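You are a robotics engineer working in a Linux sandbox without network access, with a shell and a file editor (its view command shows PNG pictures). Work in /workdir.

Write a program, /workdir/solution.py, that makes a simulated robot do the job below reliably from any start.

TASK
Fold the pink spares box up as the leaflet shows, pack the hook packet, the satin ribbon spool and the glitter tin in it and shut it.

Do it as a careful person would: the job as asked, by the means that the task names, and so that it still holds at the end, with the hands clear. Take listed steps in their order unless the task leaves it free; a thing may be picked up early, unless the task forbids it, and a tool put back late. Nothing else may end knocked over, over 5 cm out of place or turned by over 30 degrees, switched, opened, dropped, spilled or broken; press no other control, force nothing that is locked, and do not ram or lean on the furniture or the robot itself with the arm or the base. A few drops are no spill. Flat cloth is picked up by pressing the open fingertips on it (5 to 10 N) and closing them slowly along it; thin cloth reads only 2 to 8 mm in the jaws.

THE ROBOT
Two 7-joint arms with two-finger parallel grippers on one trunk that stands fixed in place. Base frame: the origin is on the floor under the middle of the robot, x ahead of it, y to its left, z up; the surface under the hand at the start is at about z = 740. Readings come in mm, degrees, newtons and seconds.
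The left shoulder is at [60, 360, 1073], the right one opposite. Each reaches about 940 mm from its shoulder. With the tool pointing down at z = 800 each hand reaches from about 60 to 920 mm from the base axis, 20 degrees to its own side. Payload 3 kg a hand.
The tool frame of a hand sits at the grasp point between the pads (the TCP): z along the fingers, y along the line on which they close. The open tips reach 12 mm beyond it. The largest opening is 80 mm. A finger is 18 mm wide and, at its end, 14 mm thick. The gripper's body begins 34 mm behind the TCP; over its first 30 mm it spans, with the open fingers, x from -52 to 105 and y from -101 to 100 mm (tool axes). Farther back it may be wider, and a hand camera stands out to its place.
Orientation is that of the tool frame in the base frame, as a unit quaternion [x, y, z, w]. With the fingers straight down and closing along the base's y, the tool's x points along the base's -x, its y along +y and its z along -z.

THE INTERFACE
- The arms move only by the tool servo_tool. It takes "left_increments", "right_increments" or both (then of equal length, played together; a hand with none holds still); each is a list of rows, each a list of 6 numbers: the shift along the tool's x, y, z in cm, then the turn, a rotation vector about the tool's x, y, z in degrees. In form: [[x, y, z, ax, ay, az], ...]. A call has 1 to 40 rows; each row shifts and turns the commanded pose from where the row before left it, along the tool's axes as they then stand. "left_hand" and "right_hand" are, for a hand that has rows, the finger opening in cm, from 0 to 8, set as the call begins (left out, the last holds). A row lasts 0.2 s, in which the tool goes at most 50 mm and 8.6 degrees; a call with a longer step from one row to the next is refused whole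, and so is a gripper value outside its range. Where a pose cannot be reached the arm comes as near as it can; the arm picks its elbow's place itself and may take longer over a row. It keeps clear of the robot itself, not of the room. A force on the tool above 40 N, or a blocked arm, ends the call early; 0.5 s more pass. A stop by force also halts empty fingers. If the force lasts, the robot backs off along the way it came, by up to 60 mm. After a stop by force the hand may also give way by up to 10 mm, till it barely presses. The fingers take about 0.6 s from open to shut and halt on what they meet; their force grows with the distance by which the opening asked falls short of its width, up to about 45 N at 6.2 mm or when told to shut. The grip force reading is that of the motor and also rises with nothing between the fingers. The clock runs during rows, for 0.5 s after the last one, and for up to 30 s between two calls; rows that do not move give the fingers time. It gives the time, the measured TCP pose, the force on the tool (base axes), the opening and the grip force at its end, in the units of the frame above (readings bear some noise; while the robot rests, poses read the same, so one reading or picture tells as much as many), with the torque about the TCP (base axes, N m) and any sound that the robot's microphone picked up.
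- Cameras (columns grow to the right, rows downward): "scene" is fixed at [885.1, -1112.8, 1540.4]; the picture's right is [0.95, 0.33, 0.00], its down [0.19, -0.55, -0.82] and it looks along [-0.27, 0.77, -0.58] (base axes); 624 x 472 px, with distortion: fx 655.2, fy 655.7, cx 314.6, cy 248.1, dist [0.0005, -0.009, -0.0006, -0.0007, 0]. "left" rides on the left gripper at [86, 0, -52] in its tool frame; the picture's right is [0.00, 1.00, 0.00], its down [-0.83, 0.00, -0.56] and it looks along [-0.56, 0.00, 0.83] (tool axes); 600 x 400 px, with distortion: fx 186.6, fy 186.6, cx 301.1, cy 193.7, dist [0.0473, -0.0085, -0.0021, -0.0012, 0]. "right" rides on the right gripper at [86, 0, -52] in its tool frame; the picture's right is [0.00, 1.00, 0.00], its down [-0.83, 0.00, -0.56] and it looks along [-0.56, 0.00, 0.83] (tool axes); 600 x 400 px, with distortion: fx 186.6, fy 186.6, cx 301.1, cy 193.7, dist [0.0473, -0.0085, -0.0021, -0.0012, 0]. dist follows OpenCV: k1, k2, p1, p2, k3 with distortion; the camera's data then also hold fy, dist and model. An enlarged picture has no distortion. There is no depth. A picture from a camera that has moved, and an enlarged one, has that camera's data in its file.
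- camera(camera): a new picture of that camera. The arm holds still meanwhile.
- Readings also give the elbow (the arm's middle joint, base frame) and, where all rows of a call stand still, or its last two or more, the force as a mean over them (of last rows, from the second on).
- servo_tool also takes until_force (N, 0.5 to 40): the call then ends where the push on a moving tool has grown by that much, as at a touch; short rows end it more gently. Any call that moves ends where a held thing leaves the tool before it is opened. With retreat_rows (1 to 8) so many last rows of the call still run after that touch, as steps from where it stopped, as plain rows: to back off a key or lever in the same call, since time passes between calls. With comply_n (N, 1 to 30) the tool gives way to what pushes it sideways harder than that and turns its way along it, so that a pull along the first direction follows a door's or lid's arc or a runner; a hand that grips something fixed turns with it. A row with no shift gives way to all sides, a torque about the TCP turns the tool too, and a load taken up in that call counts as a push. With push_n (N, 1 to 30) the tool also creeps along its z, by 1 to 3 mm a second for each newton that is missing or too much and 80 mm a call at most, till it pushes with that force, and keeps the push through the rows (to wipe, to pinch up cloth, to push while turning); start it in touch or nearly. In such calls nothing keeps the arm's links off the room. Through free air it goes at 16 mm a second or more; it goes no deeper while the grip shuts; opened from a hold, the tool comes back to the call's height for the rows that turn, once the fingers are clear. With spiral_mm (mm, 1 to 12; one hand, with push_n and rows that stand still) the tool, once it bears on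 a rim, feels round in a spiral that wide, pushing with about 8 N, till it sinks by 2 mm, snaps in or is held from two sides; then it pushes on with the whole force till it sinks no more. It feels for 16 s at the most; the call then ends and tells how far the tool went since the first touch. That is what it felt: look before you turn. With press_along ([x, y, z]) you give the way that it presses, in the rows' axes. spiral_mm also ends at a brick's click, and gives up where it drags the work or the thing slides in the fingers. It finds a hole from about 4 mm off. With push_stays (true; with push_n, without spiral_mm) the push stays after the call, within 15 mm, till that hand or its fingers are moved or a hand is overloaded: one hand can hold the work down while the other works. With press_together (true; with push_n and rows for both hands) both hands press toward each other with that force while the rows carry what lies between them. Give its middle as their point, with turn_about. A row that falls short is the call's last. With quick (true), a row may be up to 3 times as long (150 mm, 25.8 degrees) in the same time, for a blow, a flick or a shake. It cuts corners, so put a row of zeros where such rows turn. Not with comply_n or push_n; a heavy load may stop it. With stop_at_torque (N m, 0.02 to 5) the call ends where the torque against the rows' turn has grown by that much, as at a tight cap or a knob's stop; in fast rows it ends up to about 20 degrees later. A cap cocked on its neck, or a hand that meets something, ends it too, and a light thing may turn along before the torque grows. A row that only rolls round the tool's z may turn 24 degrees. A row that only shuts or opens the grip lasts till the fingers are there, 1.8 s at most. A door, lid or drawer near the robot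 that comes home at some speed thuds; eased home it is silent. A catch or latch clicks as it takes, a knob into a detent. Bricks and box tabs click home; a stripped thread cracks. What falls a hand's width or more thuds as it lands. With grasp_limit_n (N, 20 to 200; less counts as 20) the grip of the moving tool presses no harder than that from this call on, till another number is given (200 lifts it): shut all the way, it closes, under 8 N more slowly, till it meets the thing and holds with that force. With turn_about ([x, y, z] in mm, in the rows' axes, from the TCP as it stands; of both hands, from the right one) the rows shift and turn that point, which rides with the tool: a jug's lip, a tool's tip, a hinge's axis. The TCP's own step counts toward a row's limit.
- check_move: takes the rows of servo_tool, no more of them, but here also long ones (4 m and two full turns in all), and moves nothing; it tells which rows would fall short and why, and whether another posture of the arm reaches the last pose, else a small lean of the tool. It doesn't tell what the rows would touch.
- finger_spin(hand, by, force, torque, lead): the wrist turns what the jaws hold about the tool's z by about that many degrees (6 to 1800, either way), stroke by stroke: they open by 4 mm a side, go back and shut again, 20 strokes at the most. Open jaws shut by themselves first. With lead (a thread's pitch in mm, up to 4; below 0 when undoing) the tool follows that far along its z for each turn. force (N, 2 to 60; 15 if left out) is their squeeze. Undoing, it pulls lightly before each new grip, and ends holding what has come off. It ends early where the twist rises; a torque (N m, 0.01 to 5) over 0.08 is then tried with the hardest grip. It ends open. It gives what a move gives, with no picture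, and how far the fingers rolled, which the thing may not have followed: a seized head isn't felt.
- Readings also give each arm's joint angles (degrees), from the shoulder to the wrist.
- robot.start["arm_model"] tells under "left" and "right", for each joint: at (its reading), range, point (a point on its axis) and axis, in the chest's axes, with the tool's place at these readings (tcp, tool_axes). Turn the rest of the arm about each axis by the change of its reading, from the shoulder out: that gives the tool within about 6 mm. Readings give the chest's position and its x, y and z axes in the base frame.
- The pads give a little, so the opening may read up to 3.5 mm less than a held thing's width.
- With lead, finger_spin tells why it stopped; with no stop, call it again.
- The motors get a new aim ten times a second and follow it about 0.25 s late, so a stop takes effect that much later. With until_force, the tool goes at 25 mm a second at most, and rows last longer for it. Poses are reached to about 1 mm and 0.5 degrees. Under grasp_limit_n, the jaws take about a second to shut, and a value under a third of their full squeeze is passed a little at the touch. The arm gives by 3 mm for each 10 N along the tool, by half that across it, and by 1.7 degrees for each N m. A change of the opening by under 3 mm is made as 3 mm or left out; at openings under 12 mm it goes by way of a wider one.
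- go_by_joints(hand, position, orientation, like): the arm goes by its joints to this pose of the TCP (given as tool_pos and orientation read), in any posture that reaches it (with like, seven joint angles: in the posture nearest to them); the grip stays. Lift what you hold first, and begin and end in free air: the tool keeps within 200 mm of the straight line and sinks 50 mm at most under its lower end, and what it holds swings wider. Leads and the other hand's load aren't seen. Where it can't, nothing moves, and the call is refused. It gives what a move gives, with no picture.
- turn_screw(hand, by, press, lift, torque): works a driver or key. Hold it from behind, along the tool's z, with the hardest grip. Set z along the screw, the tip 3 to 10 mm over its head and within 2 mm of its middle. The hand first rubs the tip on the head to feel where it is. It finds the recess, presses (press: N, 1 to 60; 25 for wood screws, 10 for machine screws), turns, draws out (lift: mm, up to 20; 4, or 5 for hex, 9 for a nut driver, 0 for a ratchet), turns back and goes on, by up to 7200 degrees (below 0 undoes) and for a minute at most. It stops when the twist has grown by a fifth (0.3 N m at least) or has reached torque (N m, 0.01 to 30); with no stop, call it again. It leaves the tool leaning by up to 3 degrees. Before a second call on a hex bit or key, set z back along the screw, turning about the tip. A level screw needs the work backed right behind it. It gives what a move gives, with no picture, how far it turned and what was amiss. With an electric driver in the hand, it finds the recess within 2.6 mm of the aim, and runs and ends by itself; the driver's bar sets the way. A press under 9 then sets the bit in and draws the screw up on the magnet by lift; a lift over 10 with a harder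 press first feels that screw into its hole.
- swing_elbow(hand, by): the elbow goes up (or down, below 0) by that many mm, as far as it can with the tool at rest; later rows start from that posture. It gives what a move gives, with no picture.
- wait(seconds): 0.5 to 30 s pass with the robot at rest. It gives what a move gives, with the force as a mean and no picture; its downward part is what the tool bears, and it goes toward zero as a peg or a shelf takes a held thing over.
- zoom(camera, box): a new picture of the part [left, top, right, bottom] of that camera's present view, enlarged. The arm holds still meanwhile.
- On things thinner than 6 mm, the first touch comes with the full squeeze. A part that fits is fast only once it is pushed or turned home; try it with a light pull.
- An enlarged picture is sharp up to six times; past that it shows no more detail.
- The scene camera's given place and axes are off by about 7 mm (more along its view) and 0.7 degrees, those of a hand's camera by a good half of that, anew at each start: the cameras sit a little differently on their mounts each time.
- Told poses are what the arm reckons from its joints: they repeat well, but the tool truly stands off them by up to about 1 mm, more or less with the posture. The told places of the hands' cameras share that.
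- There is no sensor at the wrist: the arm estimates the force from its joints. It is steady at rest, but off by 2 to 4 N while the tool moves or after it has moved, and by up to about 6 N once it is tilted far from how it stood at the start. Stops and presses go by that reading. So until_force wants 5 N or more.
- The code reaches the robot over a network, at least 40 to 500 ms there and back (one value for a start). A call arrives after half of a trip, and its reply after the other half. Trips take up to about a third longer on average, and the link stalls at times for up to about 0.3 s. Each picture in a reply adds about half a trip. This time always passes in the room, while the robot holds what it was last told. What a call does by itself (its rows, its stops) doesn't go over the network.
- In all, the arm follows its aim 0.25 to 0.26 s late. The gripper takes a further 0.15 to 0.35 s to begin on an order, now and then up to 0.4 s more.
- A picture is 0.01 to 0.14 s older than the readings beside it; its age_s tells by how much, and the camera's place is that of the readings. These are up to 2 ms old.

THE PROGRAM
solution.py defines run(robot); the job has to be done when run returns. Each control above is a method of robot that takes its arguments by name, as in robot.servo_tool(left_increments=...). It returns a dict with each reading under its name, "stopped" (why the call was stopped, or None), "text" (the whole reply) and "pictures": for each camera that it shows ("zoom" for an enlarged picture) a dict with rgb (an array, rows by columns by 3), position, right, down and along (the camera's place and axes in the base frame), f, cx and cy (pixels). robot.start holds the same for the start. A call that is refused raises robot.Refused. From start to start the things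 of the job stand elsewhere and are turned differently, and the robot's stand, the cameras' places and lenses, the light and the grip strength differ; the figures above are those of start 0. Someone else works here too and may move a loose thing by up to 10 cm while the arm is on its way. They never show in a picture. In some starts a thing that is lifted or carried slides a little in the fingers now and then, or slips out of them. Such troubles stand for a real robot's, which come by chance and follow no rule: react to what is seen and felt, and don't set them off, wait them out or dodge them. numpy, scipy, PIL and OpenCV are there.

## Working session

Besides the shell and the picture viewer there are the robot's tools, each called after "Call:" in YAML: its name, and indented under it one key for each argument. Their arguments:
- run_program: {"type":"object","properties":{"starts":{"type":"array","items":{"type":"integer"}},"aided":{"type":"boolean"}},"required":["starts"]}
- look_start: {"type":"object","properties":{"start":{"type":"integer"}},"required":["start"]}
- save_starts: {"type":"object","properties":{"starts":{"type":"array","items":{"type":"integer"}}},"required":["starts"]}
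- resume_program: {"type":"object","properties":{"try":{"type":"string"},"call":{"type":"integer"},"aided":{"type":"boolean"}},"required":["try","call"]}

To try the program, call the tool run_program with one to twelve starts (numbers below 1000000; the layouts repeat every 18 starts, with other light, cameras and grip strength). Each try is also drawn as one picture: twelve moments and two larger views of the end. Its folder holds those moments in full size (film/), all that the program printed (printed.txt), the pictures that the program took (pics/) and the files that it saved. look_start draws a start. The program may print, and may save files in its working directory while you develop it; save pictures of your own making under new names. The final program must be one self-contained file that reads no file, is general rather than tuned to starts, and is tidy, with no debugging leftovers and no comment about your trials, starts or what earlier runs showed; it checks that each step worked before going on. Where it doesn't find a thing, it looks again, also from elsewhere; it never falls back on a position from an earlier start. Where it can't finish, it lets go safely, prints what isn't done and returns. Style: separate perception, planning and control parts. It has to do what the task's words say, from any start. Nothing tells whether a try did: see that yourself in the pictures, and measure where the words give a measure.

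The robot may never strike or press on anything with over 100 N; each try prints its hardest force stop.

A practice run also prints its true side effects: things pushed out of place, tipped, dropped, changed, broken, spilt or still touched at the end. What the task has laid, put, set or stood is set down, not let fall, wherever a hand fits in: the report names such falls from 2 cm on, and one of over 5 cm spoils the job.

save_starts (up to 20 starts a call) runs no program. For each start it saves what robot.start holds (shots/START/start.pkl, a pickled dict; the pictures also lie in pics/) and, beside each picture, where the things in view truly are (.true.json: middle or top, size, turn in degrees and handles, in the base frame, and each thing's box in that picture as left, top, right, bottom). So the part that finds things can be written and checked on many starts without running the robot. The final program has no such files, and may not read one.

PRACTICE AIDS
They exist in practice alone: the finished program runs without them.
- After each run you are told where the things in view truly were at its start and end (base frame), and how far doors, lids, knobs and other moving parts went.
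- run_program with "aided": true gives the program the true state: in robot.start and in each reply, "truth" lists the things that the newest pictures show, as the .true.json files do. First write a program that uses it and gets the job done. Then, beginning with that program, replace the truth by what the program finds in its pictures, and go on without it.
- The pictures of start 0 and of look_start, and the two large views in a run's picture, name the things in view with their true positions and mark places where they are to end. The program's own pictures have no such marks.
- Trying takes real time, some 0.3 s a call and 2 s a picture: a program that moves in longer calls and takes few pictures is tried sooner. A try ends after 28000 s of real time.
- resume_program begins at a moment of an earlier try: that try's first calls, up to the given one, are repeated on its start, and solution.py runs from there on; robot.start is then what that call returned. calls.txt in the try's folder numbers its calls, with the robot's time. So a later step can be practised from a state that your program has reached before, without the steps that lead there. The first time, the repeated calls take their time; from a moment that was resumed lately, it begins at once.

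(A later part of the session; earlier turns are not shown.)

```bash
cd /workdir && cat src/c_plan.py | sed -n 1,420p
```

```text
# ======================================================================== planning: strokes
# A stroke is a list of legs; a leg is one servo call. All poses are in the box frame.

Key = namedtuple('Key', 'p R angles')                       # a pose, and the creases as they stand by then
Leg = namedtuple('Leg', 'keys opening options', defaults=(None, {}))
Way = namedtuple('Way', 'cost legs')                        # one way of making a stroke

HOVER = 125.0
WIDE = 80.0
RIM = 54.5


class Crease:
    """A level crease, and the stretch of card beyond it. Angles count from the table."""

    def __init__(self, hinge, out, length):
        self.hinge, self.out, self.length, self.along = hinge, out, length, np.cross(out, Z)

    @classmethod
    def of(cls, name, shift=0.0):
        panel = PANELS[name]
        return cls(panel.hinge + shift * np.cross(panel.out, Z), panel.out, ((panel.outline - panel.hinge) @ panel.out).max())

    def direction(self, angle):
        return self.out * np.cos(np.radians(angle)) + Z * np.sin(np.radians(angle))

    def face(self, angle, radius):
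        """The point of the card's outer face at this radius."""
        return self.hinge + radius * self.direction(angle) - CARD / 2 * self.direction(angle + 90)


def key(point, R, spot, angles):
    """The pose that brings a spot of the hand (tool frame) to a point."""
    return Key(point - R @ spot, R, angles)


def moved(k, shift):
    return Key(k.p + shift, k.R, k.angles)


def raised(k, height):
    return moved(k, height * Z)


def low_corner(R):
    """Where along the tool's x the fingertips are lowest."""
    return -HALF_PAD * np.sign(R[2, 0]) if abs(R[2, 0]) > 0.02 else 0.0


def hold_ways(places, headings, leans, opening=WIDE, height=CARD, force=28):
    """Ways to press the box on the table with both fingertips."""
    ways = []
    for (x, y), angle, lean in itertools.product(places, headings, leans):
        R = pointing_down(heading(angle))
        R = leaned(R, R[:, 0], lean)
        down = key(vec(x, y, height), R, vec(low_corner(R), 0, TIP), None)
        keys = [moved(raised(down, 14), -gap * R[:, 2]) for gap in (HOVER - 14, 36, 16)] + [raised(down, h) for h in (14, 5, 0)]
        ways.append(Way(abs(lean) / 20, [Leg(keys, opening, {'hold': force})]))
    return ways


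def view_ways(target, headings, height, lean=0):
    """Ways to hold a hand's camera over a point, with the camera to the side of these headings."""
    ways = []
    for (rank, angle), ahead in itertools.product(enumerate(headings), (70, 20, 120)):
        R = leaned(pointing_down(heading(angle - 90)), heading(angle), lean)
        ways.append(Way(rank / 2 + abs(ahead - 70) / 50, [Leg([Key(target + ahead * heading(angle) + height * Z, R, {})], WIDE)]))
    return ways


class Pusher:
    """A flat of a fingertip that faces a crease from outside: the pad of the outer finger, or the flanks of both."""

    def __init__(self, crease, flip, sway, folded, opening=0):
        self.crease, self.flip, self.folded, self.opening = crease, flip, folded, opening
        self.upright = leaned(pointing_down(flip * (crease.out if opening else crease.along)), crease.along, sway)
        self.thickness = FINGER if opening else 2 * HALF_PAD

    def at(self, point, tilt, angle):
        R = leaned(self.upright, self.crease.out, tilt)
        if self.opening:
            return key(point, R, vec(low_corner(R), self.flip * self.opening / 2, TIP), self.folded(angle))
        return key(point, R, vec(-HALF_PAD * np.sign(R[:, 0] @ self.crease.out), 0, TIP), self.folded(angle))

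    def by_edge(self, tilt, steps):
        """Keys at (distance out, height) from the foot of the flat panel's edge."""
        edge = self.crease.face(0, self.crease.length)
        return [self.at(edge + out * self.crease.out + height * Z, tilt, 0) for out, height in steps]

    def push(self, angle, tilt, depth):
        """The key that has the card at an angle: up to about upright by its edge, beyond that by its face."""
        crease = self.crease
        if angle < 90 - tilt:
            point = crease.face(angle, crease.length) - depth * (rot(crease.along, -tilt) @ Z)
        else:
            point = crease.face(angle, crease.length - depth)
            point = point - max(self.thickness * np.sin(np.radians(angle + tilt - 180)), 0) * crease.direction(angle + 90)
        return self.at(point, tilt, angle)


def prise_ways(name, angles, shifts, squeeze, peaks):
    """Ways to take a flat panel up by friction on its edge, and again with a lower bite, so that the crease keeps a bend."""
    ways = []
    for shift, flip, sway, opening in itertools.product(shifts, (1, -1), (0, 10, -10), (WIDE, 62)):
        pad = Pusher(Crease.of(name, shift), flip, sway, lambda angle: {**angles, name: angle}, opening)
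        tilt = np.degrees((CARD + 1.1) / opening)       # just enough for the inner finger to clear the card
        by_edge = partial(pad.by_edge, tilt)
        push, again = ({'push': -force * pad.crease.out} for force in (squeeze, squeeze - 4))
        first, second = ([pad.push(a, tilt, 1.5) for a in np.linspace(0, top, rows + 1)[1:]] for top, rows in zip(peaks, (6, 9)))
        legs = [Leg(by_edge([(30, HOVER), (7, 22)]), opening), Leg(by_edge([(7, 8), (7, 2), (7, 0), (4, -0.5), (1, -0.5)])),
                Leg(by_edge([(1, -0.5)]) * 7, None, push), Leg(first, None, push),
                Leg(by_edge([(3, 19), (11, 12), (11, 3), (9, 0), (5, -0.3), (3, -0.3)])),
                Leg(by_edge([(3, -0.3)]) * 6, None, again), Leg(second, None, {**again, 'dwell': 2}),
                Leg(by_edge([(-5, 21), (3, 16), (10, 16), (18, 45), (30, HOVER)]))]
        ways.append(Way(abs(sway) / 8 + abs(shift - shifts[0]) / 60 + (WIDE - opening) ** 2 / 250, legs))
    return ways


def buckle_ways(angles):
    """Ways to fold the inner wall over with one pad. A hard squeeze along the card makes its own crease give, not the one beside it."""
    ways = []
    for shift, flip, sway, lean in itertools.product((0, 8, -8), (1, -1), (0, 8, -8), (10, 22)):
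        pad = Pusher(Crease.of('inner', shift), flip, sway, lambda angle: {**angles, 'inner': angle}, WIDE)
        tilt = np.degrees((CARD + 1.1) / WIDE)
        by_edge = partial(pad.by_edge, tilt)
        feel, hard, eased = ({'push': -force * pad.crease.out} for force in (10, 28, 16))

        def arc(steps):
            return [pad.push(a, np.interp(a, (60, 110), (tilt, lean)), np.interp(a, (60, 90), (1.5, 14))) for a in steps]

        back = arc(np.linspace(140, 66, 7)[1:])
        legs = [Leg(by_edge([(10, HOVER), (7, 22)]), WIDE), Leg(by_edge([(7, 8), (7, 2), (7, 0), (4, -0.5), (1, -0.5)])),
                Leg(by_edge([(1, -0.5)]) * 4, None, feel), Leg(by_edge([(1, -1.5)]) * 5, None, hard), Leg(arc(np.linspace(6, 36, 6)), None, hard),
                Leg(arc([36, 36, *np.linspace(36, 60, 6)]), None, eased), Leg(arc(np.linspace(68, 140, 13)), None, {'dwell': 5}),
                Leg(back + [moved(back[-1], 10 * pad.crease.out + height * Z) for height in (10, 45, HOVER - 30)])]
        ways.append(Way(abs(sway) / 8 + abs(shift) / 30 + lean / 40, legs))
    return ways


def overfold_ways(name, angles, shifts, peak, force):
    """Ways to push a raised panel over and press it down, so that it springs back to about upright."""
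    ways = []
    for shift, flip, lean in itertools.product(shifts, (1, -1), (12, 22)):
        flank = Pusher(Crease.of(name, shift), flip, 0, lambda angle: {**angles, name: angle})
        crease = flank.crease

        def arc(steps):
            return [flank.push(a, np.interp(a, (35, 75), (2, lean)), 9) for a in steps]

        low = max(angles.get(name, 0) - 14, 12)
        start = moved(arc([low])[0], 9 * crease.out)
        press = -force * crease.direction(90 - (180 - peak) / 2)
        back = arc(np.linspace(peak, 70, 7)[1:])
        legs = [Leg([raised(start, HOVER), raised(start, 25), raised(start, 6), start], 0),
                Leg(arc(np.linspace(low, peak, 22)), None, {'press': press} if force else {'dwell': 5}),
                Leg(back + [raised(back[-1], 45), raised(back[-1], HOVER - 30)])]
        ways.append(Way(abs(lean - 12) / 20 + abs(shift - shifts[0]) / 60, legs))
    return ways


def outside(name, state, y, x=0.0):
    """Where a point of a panel's outer face, given as on the flat blank, is in this state."""
    R, t = panel_frames(state)[name]
    return R @ vec(x, y, 0) + t


def swing_ways(angles):
    """Ways to stand the back wall up by pushing the far end of the lid from behind."""
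    ways = []
    crease = Crease(PANELS['back'].hinge, Y, 174.5)
    for x, flip, tilt in itertools.product((0, 30, -30), (1, -1), (33, 25, 42)):
        flank = Pusher(Crease(crease.hinge + x * X, Y, crease.length), flip, 0, lambda angle: {**angles, 'back': angle})

        def arc(steps):
            return [flank.push(a, np.interp(a, (55, 90), (tilt, 20)), np.interp(a, (25, 90), (16, 13))) for a in steps]

        up, down = arc(np.linspace(angles['back'], 89, 16)), arc(np.linspace(89, 46, 8)[1:])
        start, end = moved(up[0], 22 * Y), moved(down[-1], 16 * Y)
        above = moved(start, -60 * start.R[:, 2])
        legs = [Leg([raised(above, 30), above, start], 0), Leg(up, None, {'dwell': 6}), Leg(down + [end, raised(end, 60)])]
        ways.append(Way(abs(x) / 60 + abs(tilt - 33) / 15, legs))
    return ways


def shut_ways(angles):
    """Ways to swing the lid over with the rear finger, tuck its flap in with the front one and press it home."""
    ways = []
    back, lid, flap = (angles.get(name, 0) for name in ('back', 'lid', 'flap'))
    for x, flip in itertools.product((0, 20, -20, 40, -40), (1, -1)):
        def tool(tilt):
            return leaned(pointing_down(flip * Y), Y, tilt)

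        def rear(back, lid, depth, tilt, opening, gap=0.0, flap=flap):
            state = {**angles, 'back': back, 'lid': lid, 'flap': flap}
            point = outside('lid', state, 241 - depth, x)
            if back + lid < 90 - tilt:
                point = outside('lid', state, 241, x) + depth * tool(tilt)[:, 2]
            return key(point + gap * flip * tool(tilt)[:, 1], tool(tilt), vec(0, flip * opening / 2, TIP), state)

        def front(back, lid, flap, radius=32):
            state = {**angles, 'back': back, 'lid': lid, 'flap': flap}
            tip = outside('flap', state, 241 + radius, x)
            along = unit(outside('lid', state, 118) - outside('lid', state, 241))
            foot = outside('lid', state, 241, x) + np.cross(X, along)
            foot = foot + along * ((tip - foot) @ along)
            span = foot + along * np.sqrt(66 ** 2 - ((tip - foot) ** 2).sum()) - tip
            return key(tip, tool(-np.degrees(np.arctan2(span[2], span[1]))), vec(0, -flip * 33, TIP), state)

        start = rear(back, lid, 11, 46, WIDE, 22)
        above = moved(start, -60 * start.R[:, 2])
        stand = [rear(a, lid, np.interp(a, (45, 90), (11, 20)), np.interp(a, (45, 90), (46, 20)), WIDE) for a in np.linspace(back, 90, 10)]
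        over = [rear(90, a, np.interp(a, (5, 50), (20, 38)), 20, WIDE) for a in np.linspace(lid, 58, 15)[1:]]
        tuck = [front(*step) for step in ((90, 60, flap), (89, 61, flap + 8), (87, 63, 70), (86, 65, 80), (85, 66, 90), (85, 67, 99), (85, 68, 107),
                                          (85, 70, 111), (85, 73, 111), (85, 76, 111, 30), (85, 79, 110, 25), (85, 82, 106, 20), (85, 85, 95, 14))]
        held = tuck[-1].p + tuck[-1].R @ vec(0, flip * 33, TIP)
        clear = key(held, tool(0), vec(0, flip * WIDE / 2, TIP), tuck[-1].angles)
        home = [rear(85, a, 62, np.interp(a, (86, 92), (0, 10)), WIDE, flap=90) for a in np.linspace(87, 95, 6)]
        legs = [Leg([raised(above, 30), above, start], WIDE), Leg(stand + over), Leg(tuck[:1] * 2, 66), Leg(tuck[1:]), Leg([clear], WIDE),
                Leg(home, None, {'release': True, 'dwell': 1}), Leg([raised(home[-1], h) for h in (0, 6, 14, 30, 90)])]
        ways.append(Way(abs(x) / 60, legs))
    return ways


def steer_legs(name, spot, reach, flip, states, back, dwell):
    """Grips a standing panel at a spot, the fingers along reach (both as on the flat blank), and steers it."""
    held = np.column_stack([np.cross(flip * Z, reach), flip * Z, reach])

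    def at(state, short=0.0):
        R, t = panel_frames(state)[name]
        return Key(R @ (spot - short * reach) + t, R @ held, state)

    start, end = at(states[0]), at(back[-1])
    return [Leg([raised(at(states[0], 35), 60), at(states[0], 35), start], 34), Leg([start], 0, {'grasp_limit_n': 20}),
            Leg([at(s) for s in states[1:]], None, {'dwell': dwell}), Leg([at(s) for s in back]), Leg([end], 30),
            Leg([at(back[-1], 35), raised(at(back[-1], 35), 60)])]


def ear_ways(name, angles, peak=147):
    """Ways to turn an ear inward round its upright crease."""
    panel = PANELS[name]
    sign = np.sign(panel.hinge[0])
    spot = vec(sign * 127, panel.hinge[1] + 42 * panel.out[1], CARD / 2)
    angles = {**angles, panel.parent: min(angles[panel.parent], 87)}
    states = [{**angles, name: a} for a in np.linspace(angles.get(name, 0), peak, 19)]
    back = [{**angles, name: a} for a in np.linspace(peak, 0.6 * peak, 8)[1:]]
    return [Way(abs(sway) / 10, steer_legs(name, spot, rot(Z, sway) @ (-sign * X), flip, states, back, 4))
            for flip in (1, -1) for sway in (0, 12, -12)]


def rolled(angles, front, top, inner):
    return {**angles, 'front': front, 'top': top, 'inner': inner}


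def lift_front_ways(angles):
    """Ways to raise the front wall some way by the upright inner wall."""
    bend = vec(angles['top'], angles['inner'])
    states = [rolled(angles, front, *bend * min((112 - front) / bend.sum(), 1)) for front in np.linspace(angles.get('front', 0), 48, 13)]
    return [Way(abs(sway) / 10 + abs(x) / 60, steer_legs('inner', vec(x, -163, CARD / 2), rot(Z, sway) @ Y, flip, states, states[-2:6:-2], 3))
            for flip in (1, -1) for x in (0, 25, -25, 50, -50) for sway in (0, 12, -12)]


def lift_back_ways(angles):
    """Ways to raise the back wall and the lid some way by a wing."""
    states = [{**angles, 'back': back} for back in np.linspace(angles.get('back', 0), 60, 16)]
    return [Way(abs(sway - 26) / 10, steer_legs(name, vec(sign * 111, 185, CARD / 2), rot(Z, sign * sway) @ (-sign * X), flip, states, states[-2:6:-2], 4))
            for name, sign in (('wing+', 1), ('wing-', -1)) for flip in (1, -1) for sway in (26, 18, 32)]


def roll_front_ways(angles):
    """Ways to stand the front wall up with one pad, roll the inner wall over the ears with the other and press it home."""
    # The tip of the outer pad (y, z), the tilt of the hand, its opening, and the inner crease by then.
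    closing = [(-71, 50, 38, 66, 95), (-71, 50, 38, 56, 95), (-71, 50, 38, 46, 95), (-71, 50, 38, 36, 95)]
    sinking = [(-70.5, 48, 34, 36, 95), (-70, 46, 30, 36, 95), (-70, 44, 27, 36, 95), (-70, 42, 24, 36, 100), (-70, 40, 22, 36, 105)]
    pinching = [(-70, 35, 17, 30, 120), (-70, 30, 12, 24, 135), (-69.5, 24, 6, 18, 150), (-69, 16, 0, 14, 170)]
    knuckle = 51 + 7 * np.cos(np.radians(angles['top']))
    closing, sinking, pinching = ([(y, z - (58 - knuckle) * (z - 16) / 34, *rest) for y, z, *rest in steps] for steps in (closing, sinking, pinching))
    ways = []
    for flip, x, sway in itertools.product((1, -1), (0, 25, -25, 48, -48), (0, 12, -12)):
        def at(y, z, tilt, opening, roll, front=88):
            R = leaned(leaned(pointing_down(-flip * Y), X, sway * min(tilt / 20, 1)), -Y, tilt)
            return key(vec(x, y, z), R, vec(0, flip * opening / 2, TIP), rolled(angles, front, 0, roll))

        def behind(front, gap=0.0):
            slope, steep = np.radians(front), np.radians(max(front, 62))
            y, z = vec(-68, 1.5) + knuckle * vec(-np.cos(slope), np.sin(slope)) + 10.5 * vec(np.cos(steep), -np.sin(steep))
            return at(y - gap, z, np.interp(front, (20, 60), (28, 38)), WIDE, 100, front)

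        start = behind(angles['front'], 14)
        legs = [Leg([raised(start, 90), raised(start, 20), start], WIDE), Leg([behind(a) for a in np.linspace(angles['front'], 87, 14)])]
        legs += [Leg([at(*step)], step[3], {'grasp_limit_n': 200}) for step in closing]
        legs += [Leg([at(*step) for step in sinking], None, {'dwell': 1})]
        legs += [Leg([at(*step)] * 2, step[3]) for step in pinching]
        pinch = legs[-1].keys[-1]
        legs += [Leg([pinch] * 4, 8, {'snap': Y}), Leg([raised(pinch, 10), raised(pinch, HOVER - 15)])]
        ways.append(Way(abs(sway) / 10 + abs(x) / 60, legs))
    return ways


def move_ways(angles, shift, turn):
    """Ways to slide the box over the table: by its front wall once that stands, else under two fingertips."""
    shares = np.linspace(0, 1, int(max(np.linalg.norm(shift) / 12, abs(turn) / 4)) + 2)

    def along(grip):
        return [Key(rot(Z, share * turn) @ grip.p + share * shift, rot(Z, share * turn) @ grip.R, {}) for share in shares]

    ways = []
    if angles.get('front', 0) > 80:
        for x, flip, sway in itertools.product((0, 45, -45), (1, -1), (0, 15, -15)):
            grip = Key(vec(x, -63, 40), leaned(pointing_down(flip * Y), X, sway), angles)
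            keys = along(grip)
            legs = [Leg([raised(grip, HOVER - 30), raised(grip, 20), grip], 36), Leg([grip], 0, {'grasp_limit_n': 20}), Leg(keys),
                    Leg(keys[-1:], 36), Leg([raised(keys[-1], HOVER - 30)])]
            ways.append(Way(abs(x) / 60 + abs(sway) / 10, legs))
    else:
        for cost, (down,) in hold_ways([(0, 0), (0, 50), (0, 105)], range(0, 360, 45), (0, 15, -15)):
            keys, push = along(down.keys[-1]), {'push': -14 * Z}
            legs = [Leg([k._replace(angles=angles) for k in down.keys], WIDE), Leg(keys[:1] * 3, None, push), Leg(keys, None, push),
                    Leg([raised(keys[-1], h) for h in (6, 16, HOVER)])]
            ways.append(Way(cost + abs(down.keys[-1].p[1]) / 100, legs))
    return ways


# A grip on a thing: the side of its outline that the jaws close across (0 its length, 1 its width) and the hand's lean.
Grip = namedtuple('Grip', 'across lean')
Slot = namedtuple('Slot', 'cost thing closing')
GRIP_HEIGHT = 12.0
# For each grip on the packet, where the things go in the box and the heading along which the jaws close there.
SLOTS = ({PACKET: (-12, 33, 0), SPOOL: (-14, -20, 0), TIN: (48, 2, 90)},
         {PACKET: (43, 1, 90), SPOOL: (-21, 28, 15), TIN: (-25, -25, 165)})


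def gripping(foot, closing, lean, angles):
    R = pointing_down(heading(closing))
    return key(foot + GRIP_HEIGHT * Z, leaned(R, R[:, 0], lean), (TIP - 5) * Z, angles)


def pick_ways(box, thing, grip):
    """Ways to take a thing up from the table."""
    width = SHAPES[thing.name][grip.across]
    closings = thing.yaw - box.yaw + 90 * grip.across + np.arange(0, 360, 180 if thing.name == PACKET else 10)
    ways = []
    for closing, play in itertools.product(closings, (20, 11)):
        down = gripping(box.from_world(thing.foot), closing, grip.lean, box.angles)
        above = [moved(raised(down, 14), -gap * down.R[:, 2]) for gap in (95, 40, 12)]
        legs = [Leg(above, width + play), Leg([raised(down, 14), down], None, {'until_force': 14}), Leg([down], 0, {'grasp_limit_n': 24}),
                Leg([raised(down, 14), above[1], moved(above[1], -35 * down.R[:, 2])])]
        ways.append(Way(abs(grip.lean) / 8 + (play < 20), legs))
    return ways


def fetch_ways(box, thing, shift):
    """Ways to draw a thing over the table under the fingertips."""
    ways, push = [], {'push': -10 * Z}
    for cost, (down,) in hold_ways([box.from_world(thing.foot)[:2]], range(0, 360, 15), (0, -25, -40, -52), 8, THING_HEIGHT):
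        down = [k._replace(angles=box.angles) for k in down.keys]
        keys = [moved(down[-1], share * shift @ box.R) for share in np.linspace(0, 1, 8)]
        legs = [Leg(down, 8), Leg(keys[:1] * 3, None, push), Leg(keys, None, push),
                Leg([raised(keys[-1], 6), raised(keys[-1], 16), moved(raised(keys[-1], 25), -70 * keys[-1].R[:, 2])])]
        ways.append(Way(cost, legs))
    return ways


def free_slots(names, layout, packed):
    """Places (in the box's frame) and closing headings for the first of some things that leave room for the jaws and for the rest, the best first."""
    name, (x, y, wanted) = names[0], SLOTS[layout][names[0]]
    across = layout if name == PACKET else 0
    shifts = np.array(list(itertools.product(range(-96, 97, 3), range(-60, 61, 3), [0])))
    feet, slots = vec(x, y, CARD) + shifts, []

    def inside(points, low, high):
        return np.minimum(points[..., :2] - low, high - points[..., :2]).min((1, 2))

    for turn in [0] if name == PACKET else range(-90, 90, 15):
        closing, half = wanted + turn, SHAPES[name][across] / 2
        tips, shanks = (feet[:, None] + np.array(list(itertools.product(np.outer((1, -1), half + out).flat, (-HALF_PAD, 0, HALF_PAD), [0]))) @ rot(Z, closing).T
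                        for out in (vec(4.5, 18.5), vec(30.5)))
        body = feet[:, None] + Thing(name, np.zeros(3), closing - 90 * across).outline()
        gaps = [other.beyond_outline(part).min(1) for other in packed for part in (tips, body)]
        slack = np.min(gaps + [inside(shanks, (-85, -58), vec(85, 61.5)), inside(body, (-81, -54), vec(81, 61.5))], 0)
        costs = np.linalg.norm(shifts, axis=1) / 20 + abs(turn) / 60 + shortfall(slack, 1, 9)
        slots.append(Slot(costs.min(), Thing(name, feet[costs.argmin()], closing - 90 * across), closing))
    slots = sorted(slots, key=lambda slot: slot.cost)[:5]
    if names[1:]:
        slots = [slot._replace(cost=slot.cost + free_slots(names[1:], layout, [*packed, slot.thing])[0].cost) for slot in slots]
    return sorted(slots, key=lambda slot: slot.cost)


def place_ways(angles, grip, slots):
    """Ways to set a thing down in the box. The hand leans less there, to clear the rim, so the thing may touch with an edge first."""
    ways, tilt = [], np.radians(0.65 * abs(grip.lean))
    for (cost, thing, closing), flip, short in itertools.product(slots, (0, 180), (0, 3, 6)):
        width, depth = np.roll(SHAPES[thing.name][:2], grip.across)
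        higher = GRIP_HEIGHT * (np.cos(tilt) - 1) + depth / 2 * np.sin(tilt) + short
        down = gripping(thing.foot + higher * Z, closing + flip, 0.35 * grip.lean, angles)
        legs = [Leg([raised(down, 85), raised(down, 55)], width), Leg([raised(down, h) for h in (30, 12, 4, 0)]),
                Leg([down] * 2, width + 9), Leg([raised(down, h) for h in (15, 50, 110)])]
        ways.append(Way(cost - slots[0].cost + short / 3, legs))
    return ways


# ======================================================================== planning: the steps of the leaflet

class Stroke(namedtuple('Stroke', 'what ways holds creases least leaves')):
    """What a hand does while the other holds the box, and the angles at which it should leave the creases."""

    def done(self, box):
        return sum(box.angles.get(name, 0) for name in self.creases) >= self.least


ROUND = range(0, 360, 45)
LEANS = (0, 18, -18, -31, -39)
ON_BACK = hold_ways([(x, 104) for x in (-52, 0, 52)], (90, 270), (0, 10, -10), force=24)
ON_LID = hold_ways([(x, 160) for x in (-25, 0, 25)], (0, 180), (0, 15, -15))
ON_RIM = hold_ways([(x, -62) for x in (-25, 0, 25)], (0, 180), (0, 15, -15, 28, -28), 60, RIM)
ASTRIDE_RIM = hold_ways([(x, -62) for x in (-66, -33, 0, 33, 66)], ROUND, (0, 18, -18, 33, -33, 45, -45), 0, RIM, 20)
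ON_CORNER = hold_ways([(x, -71) for x in (-82, 82)], range(0, 360, 15), (45, -45), 0, RIM, 20)
```

```bash
cd /workdir && cat src/c_plan.py | sed -n 420,750p
```

```text
def raising(name, holds, shifts, prise, overfold, leaves):
    """Prises a panel up (with a force, to two angles) and folds it over (to an angle, then with a force)."""
    return [Stroke(f'prise up the {name}', lambda angles: prise_ways(name, angles, shifts, *prise), holds, [name], 5, {name: 16}),
            Stroke(f'fold the {name} over', lambda angles: overfold_ways(name, angles, shifts, *overfold), holds, [name], leaves[name] - 16, leaves)]


def side_step(tag, sign):
    holds = hold_ways([(-sign * x, 0) for x in (15, 35, 52)], (60, 90, 120, 240, 270, 300), (0, 12, -12, 24, -24, 36, -36), 56)
    leaves = {'side' + tag: 87, 'front ear' + tag: -29, 'back ear' + tag: -29}
    return raising('side' + tag, holds, (0, 22, -22, 42, -42), (11, (32, 35)), (140, 26), leaves)


def ear_step(name, holds):
    return [Stroke(f'turn the {name} in', partial(ear_ways, name), holds, [name], 68, {name: 85})]


def front_step():
    return [Stroke('fold the inner wall over', buckle_ways, ON_BACK, ['inner', 'top'], 60, {'inner': 78, 'top': 6, 'front': 0}),
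            Stroke('lift the front wall', lift_front_ways, ON_BACK, ['front'], 13, {'front': 20}),
            Stroke('roll the inner wall in', roll_front_ways, ON_BACK, ['front'], 82, LOCKED)]


def wing_step(tag, sign):
    holds = hold_ways([(-sign * x, y) for x in (18, 42) for y in (150, 190)], range(0, 360, 30), LEANS, 50)
    return raising('wing' + tag, holds, (0, 12, -12), (12, (35, 38)), (157, 0), {'wing' + tag: 90})


def flap_step():
    holds = hold_ways([(x, 170) for x in (-44, 0, 44)], range(0, 360, 30), LEANS, 50)
    holds += hold_ways([(x, 146) for x in (-44, 44)], (45, 75, 105, 135, 225, 255, 285, 315), LEANS, 50)
    return raising('flap', holds, (0, 45, -45), (13, (35, 38)), (104, 0), {'flap': 55})


def folding_steps():
    """Rows of strokes, in order. Panels that face each other are all prised up before any of them stands in the way."""
    both = (('+', 1), ('-', -1))
    sides, lid_parts = [side_step(*side) for side in both], [wing_step(*side) for side in both] + [flap_step()]
    on_lid = {sign: hold_ways([(-sign * x, y) for x, y in ((0, 215), (45, 215), (45, 180))], ROUND, LEANS, 50) for _, sign in both}
    back = [Stroke('lift the back wall', lift_back_ways, ASTRIDE_RIM, ['back'], 15, {'back': 23}),
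            Stroke('stand the back wall up', swing_ways, ASTRIDE_RIM, ['back'], 31, {'back': 38})]
    return [sides[0][:1], *sides[::-1], *[ear_step('front ear' + tag, ON_LID + ON_BACK) for tag, _ in both], front_step(),
            *[ear_step('back ear' + tag, ON_RIM + on_lid[sign]) for tag, sign in both],
            lid_parts[0][:1], lid_parts[1][:1], *lid_parts[::-1], back]


SHUT = [Stroke('shut the lid', shut_ways, ON_CORNER, ['lid'], 84, {'back': 88, 'lid': 93, 'flap': 86, 'back ear+': 90, 'back ear-': 90})]


# ======================================================================== planning: arms

Choice = namedtuple('Choice', 'cost hand legs postures')
Pair = namedtuple('Pair', 'cost work hold')
Transfer = namedtuple('Transfer', 'cost grip pick slots')
Route = namedtuple('Route', 'first elbow rest')             # poses (given as postures), the posture to take after them, more poses
SWIVELS = (0, 35, -25)
FORBIDDEN = 100
COMFORTABLE = 11
MOVES = sorted([(length * heading(angle), turn) for length in (0, 40, 85, 140) for angle in (ROUND if length else [0])
                for turn in (0, 20, -20, 40, -40)][1:], key=lambda move: np.linalg.norm(move[0]) + 2.5 * abs(move[1]))


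def shortfall(gap, least, wanted):
    """A cost that grows as a gap falls below the wanted one, and forbids it under the least."""
    return np.where(gap < least, FORBIDDEN + least - gap, 4 * (np.maximum(wanted - gap, 0) / (wanted - least)) ** 2)


def held_keys(way):
    """The keys of a stroke during which the other hand holds the box."""
    return [k for leg in itertools.takewhile(lambda leg: 'release' not in leg.options, way.legs) for k in leg.keys]


def distinct_states(keys):
    """The creases at the first and last of some keys, and between them wherever they differ much from all before."""
    states = [keys[0].angles, keys[-1].angles]
    for k in sorted(keys, key=lambda k: -sum(k.angles.values())):
        if all(max(abs(angle - state.get(name, 0)) for name, angle in k.angles.items()) > 12 for state in states):
            states.append(k.angles)
    return states


def like(choice, ways):
    """The ways in which the hand is turned about as in a choice."""
    return [way for way in ways if (way.legs[0].keys[0].R * choice.legs[0].keys[0].R).sum() > 2.85]


def openings(way):
    """The opening of the jaws at each key."""
    widths = itertools.accumulate((leg.opening for leg in way.legs), lambda last, new: last if new is None else new)
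    return [width for width, leg in zip(widths, way.legs) for _ in leg.keys]


class Planner:
    """Chooses among ways, hands and postures those that keep clear of limits, card, room and the other arm."""

    def __init__(self, start):
        self.arms = {hand: Arm(start, hand) for hand in HANDS}
        self.room = None
        self.failures = []      # choices that have gone wrong; those like them are avoided

    def rate(self, hand, box, ways, states=None, but=None):
        """All ways in all elbow swivels: their choices, and the balls that the arm sweeps."""
        arm = self.arms[hand]
        keys = [[k for leg in way.legs for k in leg.keys] for way in ways]
        local, turned = np.array([[k.p for k in row] for row in keys]), np.array([[k.R for k in row] for row in keys])
        p, R = box.to_world(local), box.R @ turned
        fingers = p[:, :, None] + finger_balls(np.array([openings(way) for way in ways])) @ R.transpose(0, 1, 3, 2)
        palm = p[:, :, None] + HAND_BALLS[:, :3] @ R.transpose(0, 1, 3, 2)
        spread = [0]
        for i in range(1, p.shape[1]):
            if i == p.shape[1] - 1 or np.abs(p[:, i] - p[:, spread[-1]]).max() > 12 or p[0, i, 2] < p[0, i + 1, 2] - 8:
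                spread.append(i)

        cost = np.array([way.cost for way in ways], float)
        for failure in filter(None, self.failures):
            first = failure.legs[0].keys[0]
            cost += 6 * (failure.hand == hand) * (np.linalg.norm(local[:, 0] - first.p, axis=1) < 20) * ((turned[:, 0] * first.R).sum((1, 2)) > 2.95)
        card = np.inf
        for i in spread:
            bulk, radii = box.from_world(palm[:, i]), HAND_RADII
            if states:
                bulk, radii = np.concatenate([bulk, box.from_world(fingers[:, i, :4])], 1), np.concatenate([radii, FINGER_RADII[:4]])
            for angles in [keys[0][i].angles] if states is None else states if i == spread[-1] else states[:2]:
                card = np.minimum(card, (distance_to_card(bulk, angles) - radii).min(1))
        cost += shortfall(card, -1, 7) + shortfall((self.room.distance(fingers[:, spread], but) - FINGER_RADII).min((1, 2)), -1, 7)
        cost += shortfall((self.room.distance(palm[:, spread], but) - HAND_RADII).min((1, 2)), 3, 25)
        if 'hold' in ways[0].legs[0].options:
            cost += shortfall(self.room.on_table(fingers[:, -1, 4:]).min(1), -15, 15)

        hopeful = np.argsort(cost)[:max(1, (cost < FORBIDDEN).sum())]
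        chosen, swivel = np.tile(hopeful, len(SWIVELS)), np.repeat(SWIVELS, len(hopeful))
        q, first_miss = arm.postures(p[chosen, 0], R[chosen, 0], swivel)
        path, misses = arm.track(p[chosen], R[chosen], q)
        miss = np.maximum(misses.max(1), first_miss)
        balls = np.stack([arm.balls(path[:, i]) for i in spread], 1)
        links, radii = balls[:, :, len(HAND_RADII):], ARM_RADII[len(HAND_RADII):]
        cost = cost[chosen] + np.abs(swivel) / 50 + np.where(miss > 1.5, FORBIDDEN + miss, 0) + shortfall(arm.margin(path).min(1), 3, 18)
        cost += shortfall((balls[..., 2] - ARM_RADII).min((1, 2)) - box.origin[2], 21, 30)
        cost += shortfall((self.room.distance(links) - radii).min((1, 2)), 5, 35)
        held = np.array(spread) < len(held_keys(ways[0]))
        return [Choice(c, hand, ways[i].legs, q) for c, i, q in zip(cost, chosen, path)], balls[:, held]

    def ranked(self, hand, box, ways, **options):
        """The choices that are not forbidden (or else the least bad one), the best first, with their sweeps."""
        choices, balls = self.rate(hand, box, ways, **options)
        costs = np.array([c.cost for c in choices])
        order = np.argsort(costs)[:max(1, (costs < FORBIDDEN).sum())]
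        return [choices[i] for i in order], balls[order]

    def alone(self, box, ways, hands=HANDS, **options):
        return min((self.ranked(hand, box, ways, **options)[0][0] for hand in hands), key=lambda c: c.cost)

    def pair(self, box, works, holds, present=None, limit=FORBIDDEN):
        """The best stroke together with the best hold for the other hand. A present hold is kept if it serves."""
        states = distinct_states(held_keys(works[0]))
        best = Pair(limit, None, None)
        for strokes, sweeps in sorted((self.ranked(hand, box, works) for hand in HANDS), key=lambda found: found[0][0].cost):
            if strokes[0].cost - 3 * (present is not None) > best.cost:
                continue
            grips, stands = self.ranked(other(strokes[0].hand), box, holds, states=states)
            costs = np.array([c.cost - 3 * (present is not None and c.legs is present.legs and c.hand == present.hand) for c in grips])
            for stroke, sweep in zip(strokes[:60], sweeps):
                if stroke.cost + costs.min() >= best.cost:
                    break
                hopeful, total = np.arange(len(grips)), stroke.cost + costs
                for part in (sweep[[sweep[:, 0, 2].argmin()]], sweep[::4], sweep):
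                    hopeful = hopeful[total < best.cost]
                    total = stroke.cost + costs[hopeful] + 2 * shortfall(gap_between(part, stands[hopeful, -1]), 4, 18)
                if any('release' in leg.options for leg in stroke.legs):
                    total += 2 * shortfall(np.minimum(*(gap_between(sweep[-1:], stands[hopeful, i]) for i in (0, 1))), 5, 20)
                if len(hopeful) and total.min() < best.cost:
                    best = Pair(total.min(), stroke, grips[hopeful[total.argmin()]])
        return best

    def beside(self, box, works, hand, others):
        """The best stroke for a hand while the other arm stands in a given posture."""
        strokes, sweeps = self.ranked(hand, box, works)
        stand = self.arms[other(hand)].balls(others[None])
        costs = [c.cost + 2 * shortfall(gap_between(sweep, stand)[0], 1, 20) for c, sweep in zip(strokes[:60], sweeps)]
        return strokes[np.argmin(costs)]._replace(cost=min(costs))

    def strain(self, box, strokes, limit=np.inf):
        """By how much a row of strokes is harder than is comfortable, counted up to a limit."""
        boxes = itertools.accumulate(strokes[:-1], lambda box, stroke: box.changed(stroke.leaves), initial=box)
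        total = 0.0
        for stroke, state in reversed(list(zip(strokes, boxes))):
            total += max(self.pair(state, stroke.ways(state.angles), stroke.holds, limit=min(limit - total + COMFORTABLE, FORBIDDEN)).cost - COMFORTABLE, 0)
            if total >= limit - 1e-6:
                return limit
        return total

    def may_move(self, box, shift, turn):
        """Whether the box can slide that way without touching anything or leaving the table."""
        card = np.concatenate([EDGE_SAMPLES[name][0][::2] @ R.T + t for name, (R, t) in panel_frames(box.angles).items() if name != 'top'])
        places = [box.changed(shift=share * shift, turn=share * turn) for share in np.linspace(0, 1, 7)]
        gaps = self.room.distance(np.array([place.to_world(card) for place in places]))
        edges = [self.room.on_table(place.to_world(PANELS['base'].outline)).min() for place in places]
        return bool((gaps >= np.minimum(gaps[0] - 1, 9)).all()) and min(edges) >= min(edges[0], 12)

    def better_place(self, box, strain):
        """A move of the box that lowers the strain of what comes next, and the stroke that makes it; None if there is none."""
        least, best, since = strain(box, np.inf) - 3, None, 0
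        for shift, turn in MOVES:
            since += best is not None
            if least < 2 or since > 30:
                break
            if self.may_move(box, shift, turn):
                cost = strain(box.changed(shift=shift, turn=turn), min(least, FORBIDDEN / 2))
                if cost < min(least, FORBIDDEN / 2):
                    drag = self.alone(box, move_ways(box.angles, shift, turn))
                    if drag.cost < 2 * COMFORTABLE:
                        least, best = cost - 1, (shift, turn, drag)
        return best

    def transfer(self, box, thing, packed, layout):
        """The best grip on a thing, with the stroke that picks it up and the places for it in the box."""
        best = Transfer(FORBIDDEN, None, None, None)
        for across in (0, 1) if thing.name == PACKET else (0,):
            slots = free_slots([name for name in SHAPES if name not in packed], across if thing.name == PACKET else layout, packed.values())
            for lean, hand in itertools.product((0, 11, -11, 21, -21, 27, -28, -35), HANDS) if slots[0].cost < FORBIDDEN else ():
                if abs(lean) / 8 < best.cost:
                    grip = Grip(across, lean)
                    pick = self.alone(box, pick_ways(box, thing, grip), (hand,), but=thing.name)
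                    if pick.cost < best.cost:
                        place = self.alone(box, place_ways(box.angles, grip, slots), (hand,), states=[box.angles], but=thing.name)
                        best = min(best, Transfer(pick.cost + place.cost, grip, pick, slots), key=lambda found: found.cost)
        return best

    def placing_strain(self, box, packed, layouts):
        """By how much it is harder than is comfortable to set the next thing down in the box."""
        names = [name for name in SHAPES if name not in packed]
        grips = {layout: Grip(layout * (names[0] == PACKET), 0) for layout in layouts}
        ways = [way for layout, grip in grips.items() for way in place_ways(box.angles, grip, free_slots(names, layout, packed.values()))]
        return max(self.alone(box, ways, states=[box.angles]).cost - COMFORTABLE, 0)

    def better_spot(self, box, thing, packed, layout):
        """A clear shift over the table that makes a thing easy to take, and the stroke that draws it there; None if there is none."""
        def remoteness(shift):
            return np.linalg.norm(shift) / 3 + min(np.linalg.norm(thing.foot + shift - arm.shoulder) for arm in self.arms.values())

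        outline = thing.outline() + 5 * Z
        for shift in sorted((length * heading(angle) for length in (35, 70) for angle in range(0, 360, 20)), key=remoteness):
            swept = outline + np.linspace(0, 1, 8)[:, None, None] * shift
            gaps = np.minimum(self.room.distance(swept, thing.name), distance_to_card(box.from_world(swept), box.angles))
            if (gaps >= np.minimum(gaps[0] - 1, 9)).all() and self.room.on_table(swept[-1]).min() > 15:
                drag = self.alone(box, fetch_ways(box, thing, shift), but=thing.name)
                if drag.cost < 2 * COMFORTABLE and self.transfer(box, Thing(thing.name, thing.foot + shift, thing.yaw), packed, layout).cost < 2 * COMFORTABLE:
                    return shift, drag
        return None

    def bulk(self, reading):
        """Centres and radii of balls that cover both arms as they stand."""
        centres = []
        for hand, arm in self.arms.items():
            p, R = tool_pose(reading, hand)
            centres += [arm.balls(vec(*reading[hand + '_joint angles'])[None])[0], p + finger_balls(reading[hand + '_grip_width']) @ R.T]
        return np.concatenate(centres), np.tile(np.concatenate([ARM_RADII + 3, FINGER_RADII + 4]), 2)

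    def park(self, q, outward=0):
        """A posture drawn back high on the arm's own side, with the hand turned as it is in q."""
        return vec(8 - outward, -30, 0, 146, 0, 64, np.clip(q[6], -180, 90))

    def clearance(self, hand, q, others, box):
        """For a table of postures, how far the arm is from the other one, the room and the card."""
        arm, flat = self.arms[hand], q.reshape(-1, 7)
        p, R, _, _ = arm.forward(flat)
        balls = arm.balls(flat)
        tips = p[:, None] + np.outer((-1, 0, 1), 40 * Y) @ R.transpose(0, 2, 1)
        bulk, radii = np.concatenate([tips, balls], 1), np.concatenate([[22] * 3, ARM_RADII])
        gaps = np.minimum(self.room.distance(bulk), bulk[..., 2] - box.origin[2]) - radii
        low = bulk[..., 2] < box.origin[2] + 320
        gaps[low] = np.minimum(gaps[low], distance_to_card(box.from_world(bulk[low]), box.angles) + 10 - np.broadcast_to(radii, low.shape)[low])
        return np.minimum(gaps.min(1), gap_between(self.arms[other(hand)].balls(others[None]), balls)).reshape(q.shape[:-1])

    def detours(self, hand, start, goal):
        """Groups of rows of stops between two postures, the simplest first."""
        arm = self.arms[hand]

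        def shifted(q, shift):
            p, R, _, _ = arm.forward(q[None])
            return arm.inverse(p + shift + 50 * unit(arm.shoulder - p[0]), R, q[None], 8)[0][0]

        def rolled_like(q, model):
            return np.append(q[:6], model[6])

        yield [[]]
        up, down = shifted(start, 110 * Z), shifted(goal, 110 * Z)
        yield [[up], [down], [up, down], [rolled_like(down, start), down], [up, rolled_like(up, goal)], [self.park(start)]] + [
            before + [self.park(start, outward), self.park(goal, outward)] + after
            for outward in (0, 30) for before in ([], [up]) for after in ([], [down])]
        for height in (40, 160):
            shifts = [130 * heading(angle) + height * Z for angle in ROUND]
            ups, downs = ([[shifted(q, shift)] for shift in shifts] for q in (start, goal))
            parks = [self.park(start, 15), self.park(goal, 15)]
            yield ups + downs + [before + after for before, after in zip(ups, downs)] + [before + parks + after for before, after in zip(ups, downs)]

    def route(self, hand, start, goal, others, box):
        """A clear way for an arm to a posture, or None. The servo does not steer the elbow, so that may have to be set on the way."""
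        arm, count = self.arms[hand], 30
        enough = min(self.clearance(hand, np.array([start, goal]), others, box).min(), 30) - 2
        best, widest = None, min(enough, 4) - 1
        for group in self.detours(hand, start, goal):
            lines = np.array([arm.spread([start, *stops, goal], count) for stops in group])
            p, R = (part.reshape(lines.shape[:2] + part.shape[1:]) for part in arm.forward(lines.reshape(-1, 7))[:2])
            (onward, miss), (backward, back_miss) = arm.track(p, R, lines[:, 0]), arm.track(p[:, ::-1], R[:, ::-1], lines[:, -1])
            backward = backward[:, ::-1]
            before, after, amid = self.clearance(hand, np.array([onward, backward, (onward + backward) / 2]), others, box)
            before, after = np.where(miss < 4, before, -np.inf), np.where(back_miss[:, ::-1] < 4, after, -np.inf)
            roomy = np.min([before, after, amid], 0) - 25
            switched = np.min([np.minimum.accumulate(before, 1), np.minimum.accumulate(after[:, ::-1], 1)[:, ::-1], roomy], 0)
            plain = [arm.apart(q, goal) < 14 and np.abs(q - goal).max() < 12 for q in onward[:, -1]]
            for i in range(len(group)):
                at = np.argmax(np.minimum(switched[i], enough) + np.minimum(roomy[i], 60) / 60 + np.minimum(np.abs(backward[i, :, 1]), 20) / 4)
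                gap = before[i].min() if plain[i] else switched[i, at]
                if gap > widest + 1:
                    best, widest = Route(lines[i], None, None) if plain[i] else Route(lines[i, :at + 1], backward[i, at], lines[i, at:]), gap
                if widest >= enough:
                    return best
        return best

    def out_of_the_way(self, choice, start, idle, may_stay):
        """Where the idle arm should stand for a stroke of the other and the trip to it: parked, or as it does."""
        arm = self.arms[other(choice.hand)]
        sweep = self.arms[choice.hand].balls(np.concatenate([np.linspace(start, choice.postures[0], 12), choice.postures[::3]]))
        places = np.array([idle] + [self.park(idle, outward) for outward in (0, 20, 40, 60)])
        balls = arm.balls(places)
        gaps = np.minimum(gap_between(sweep, balls), 2 * (self.room.distance(balls) - ARM_RADII).min(1))
        return places[np.argmax(np.append(min(gaps[0], 40) + 30 if may_stay else -np.inf, np.minimum(gaps[1:], 70)))]
```

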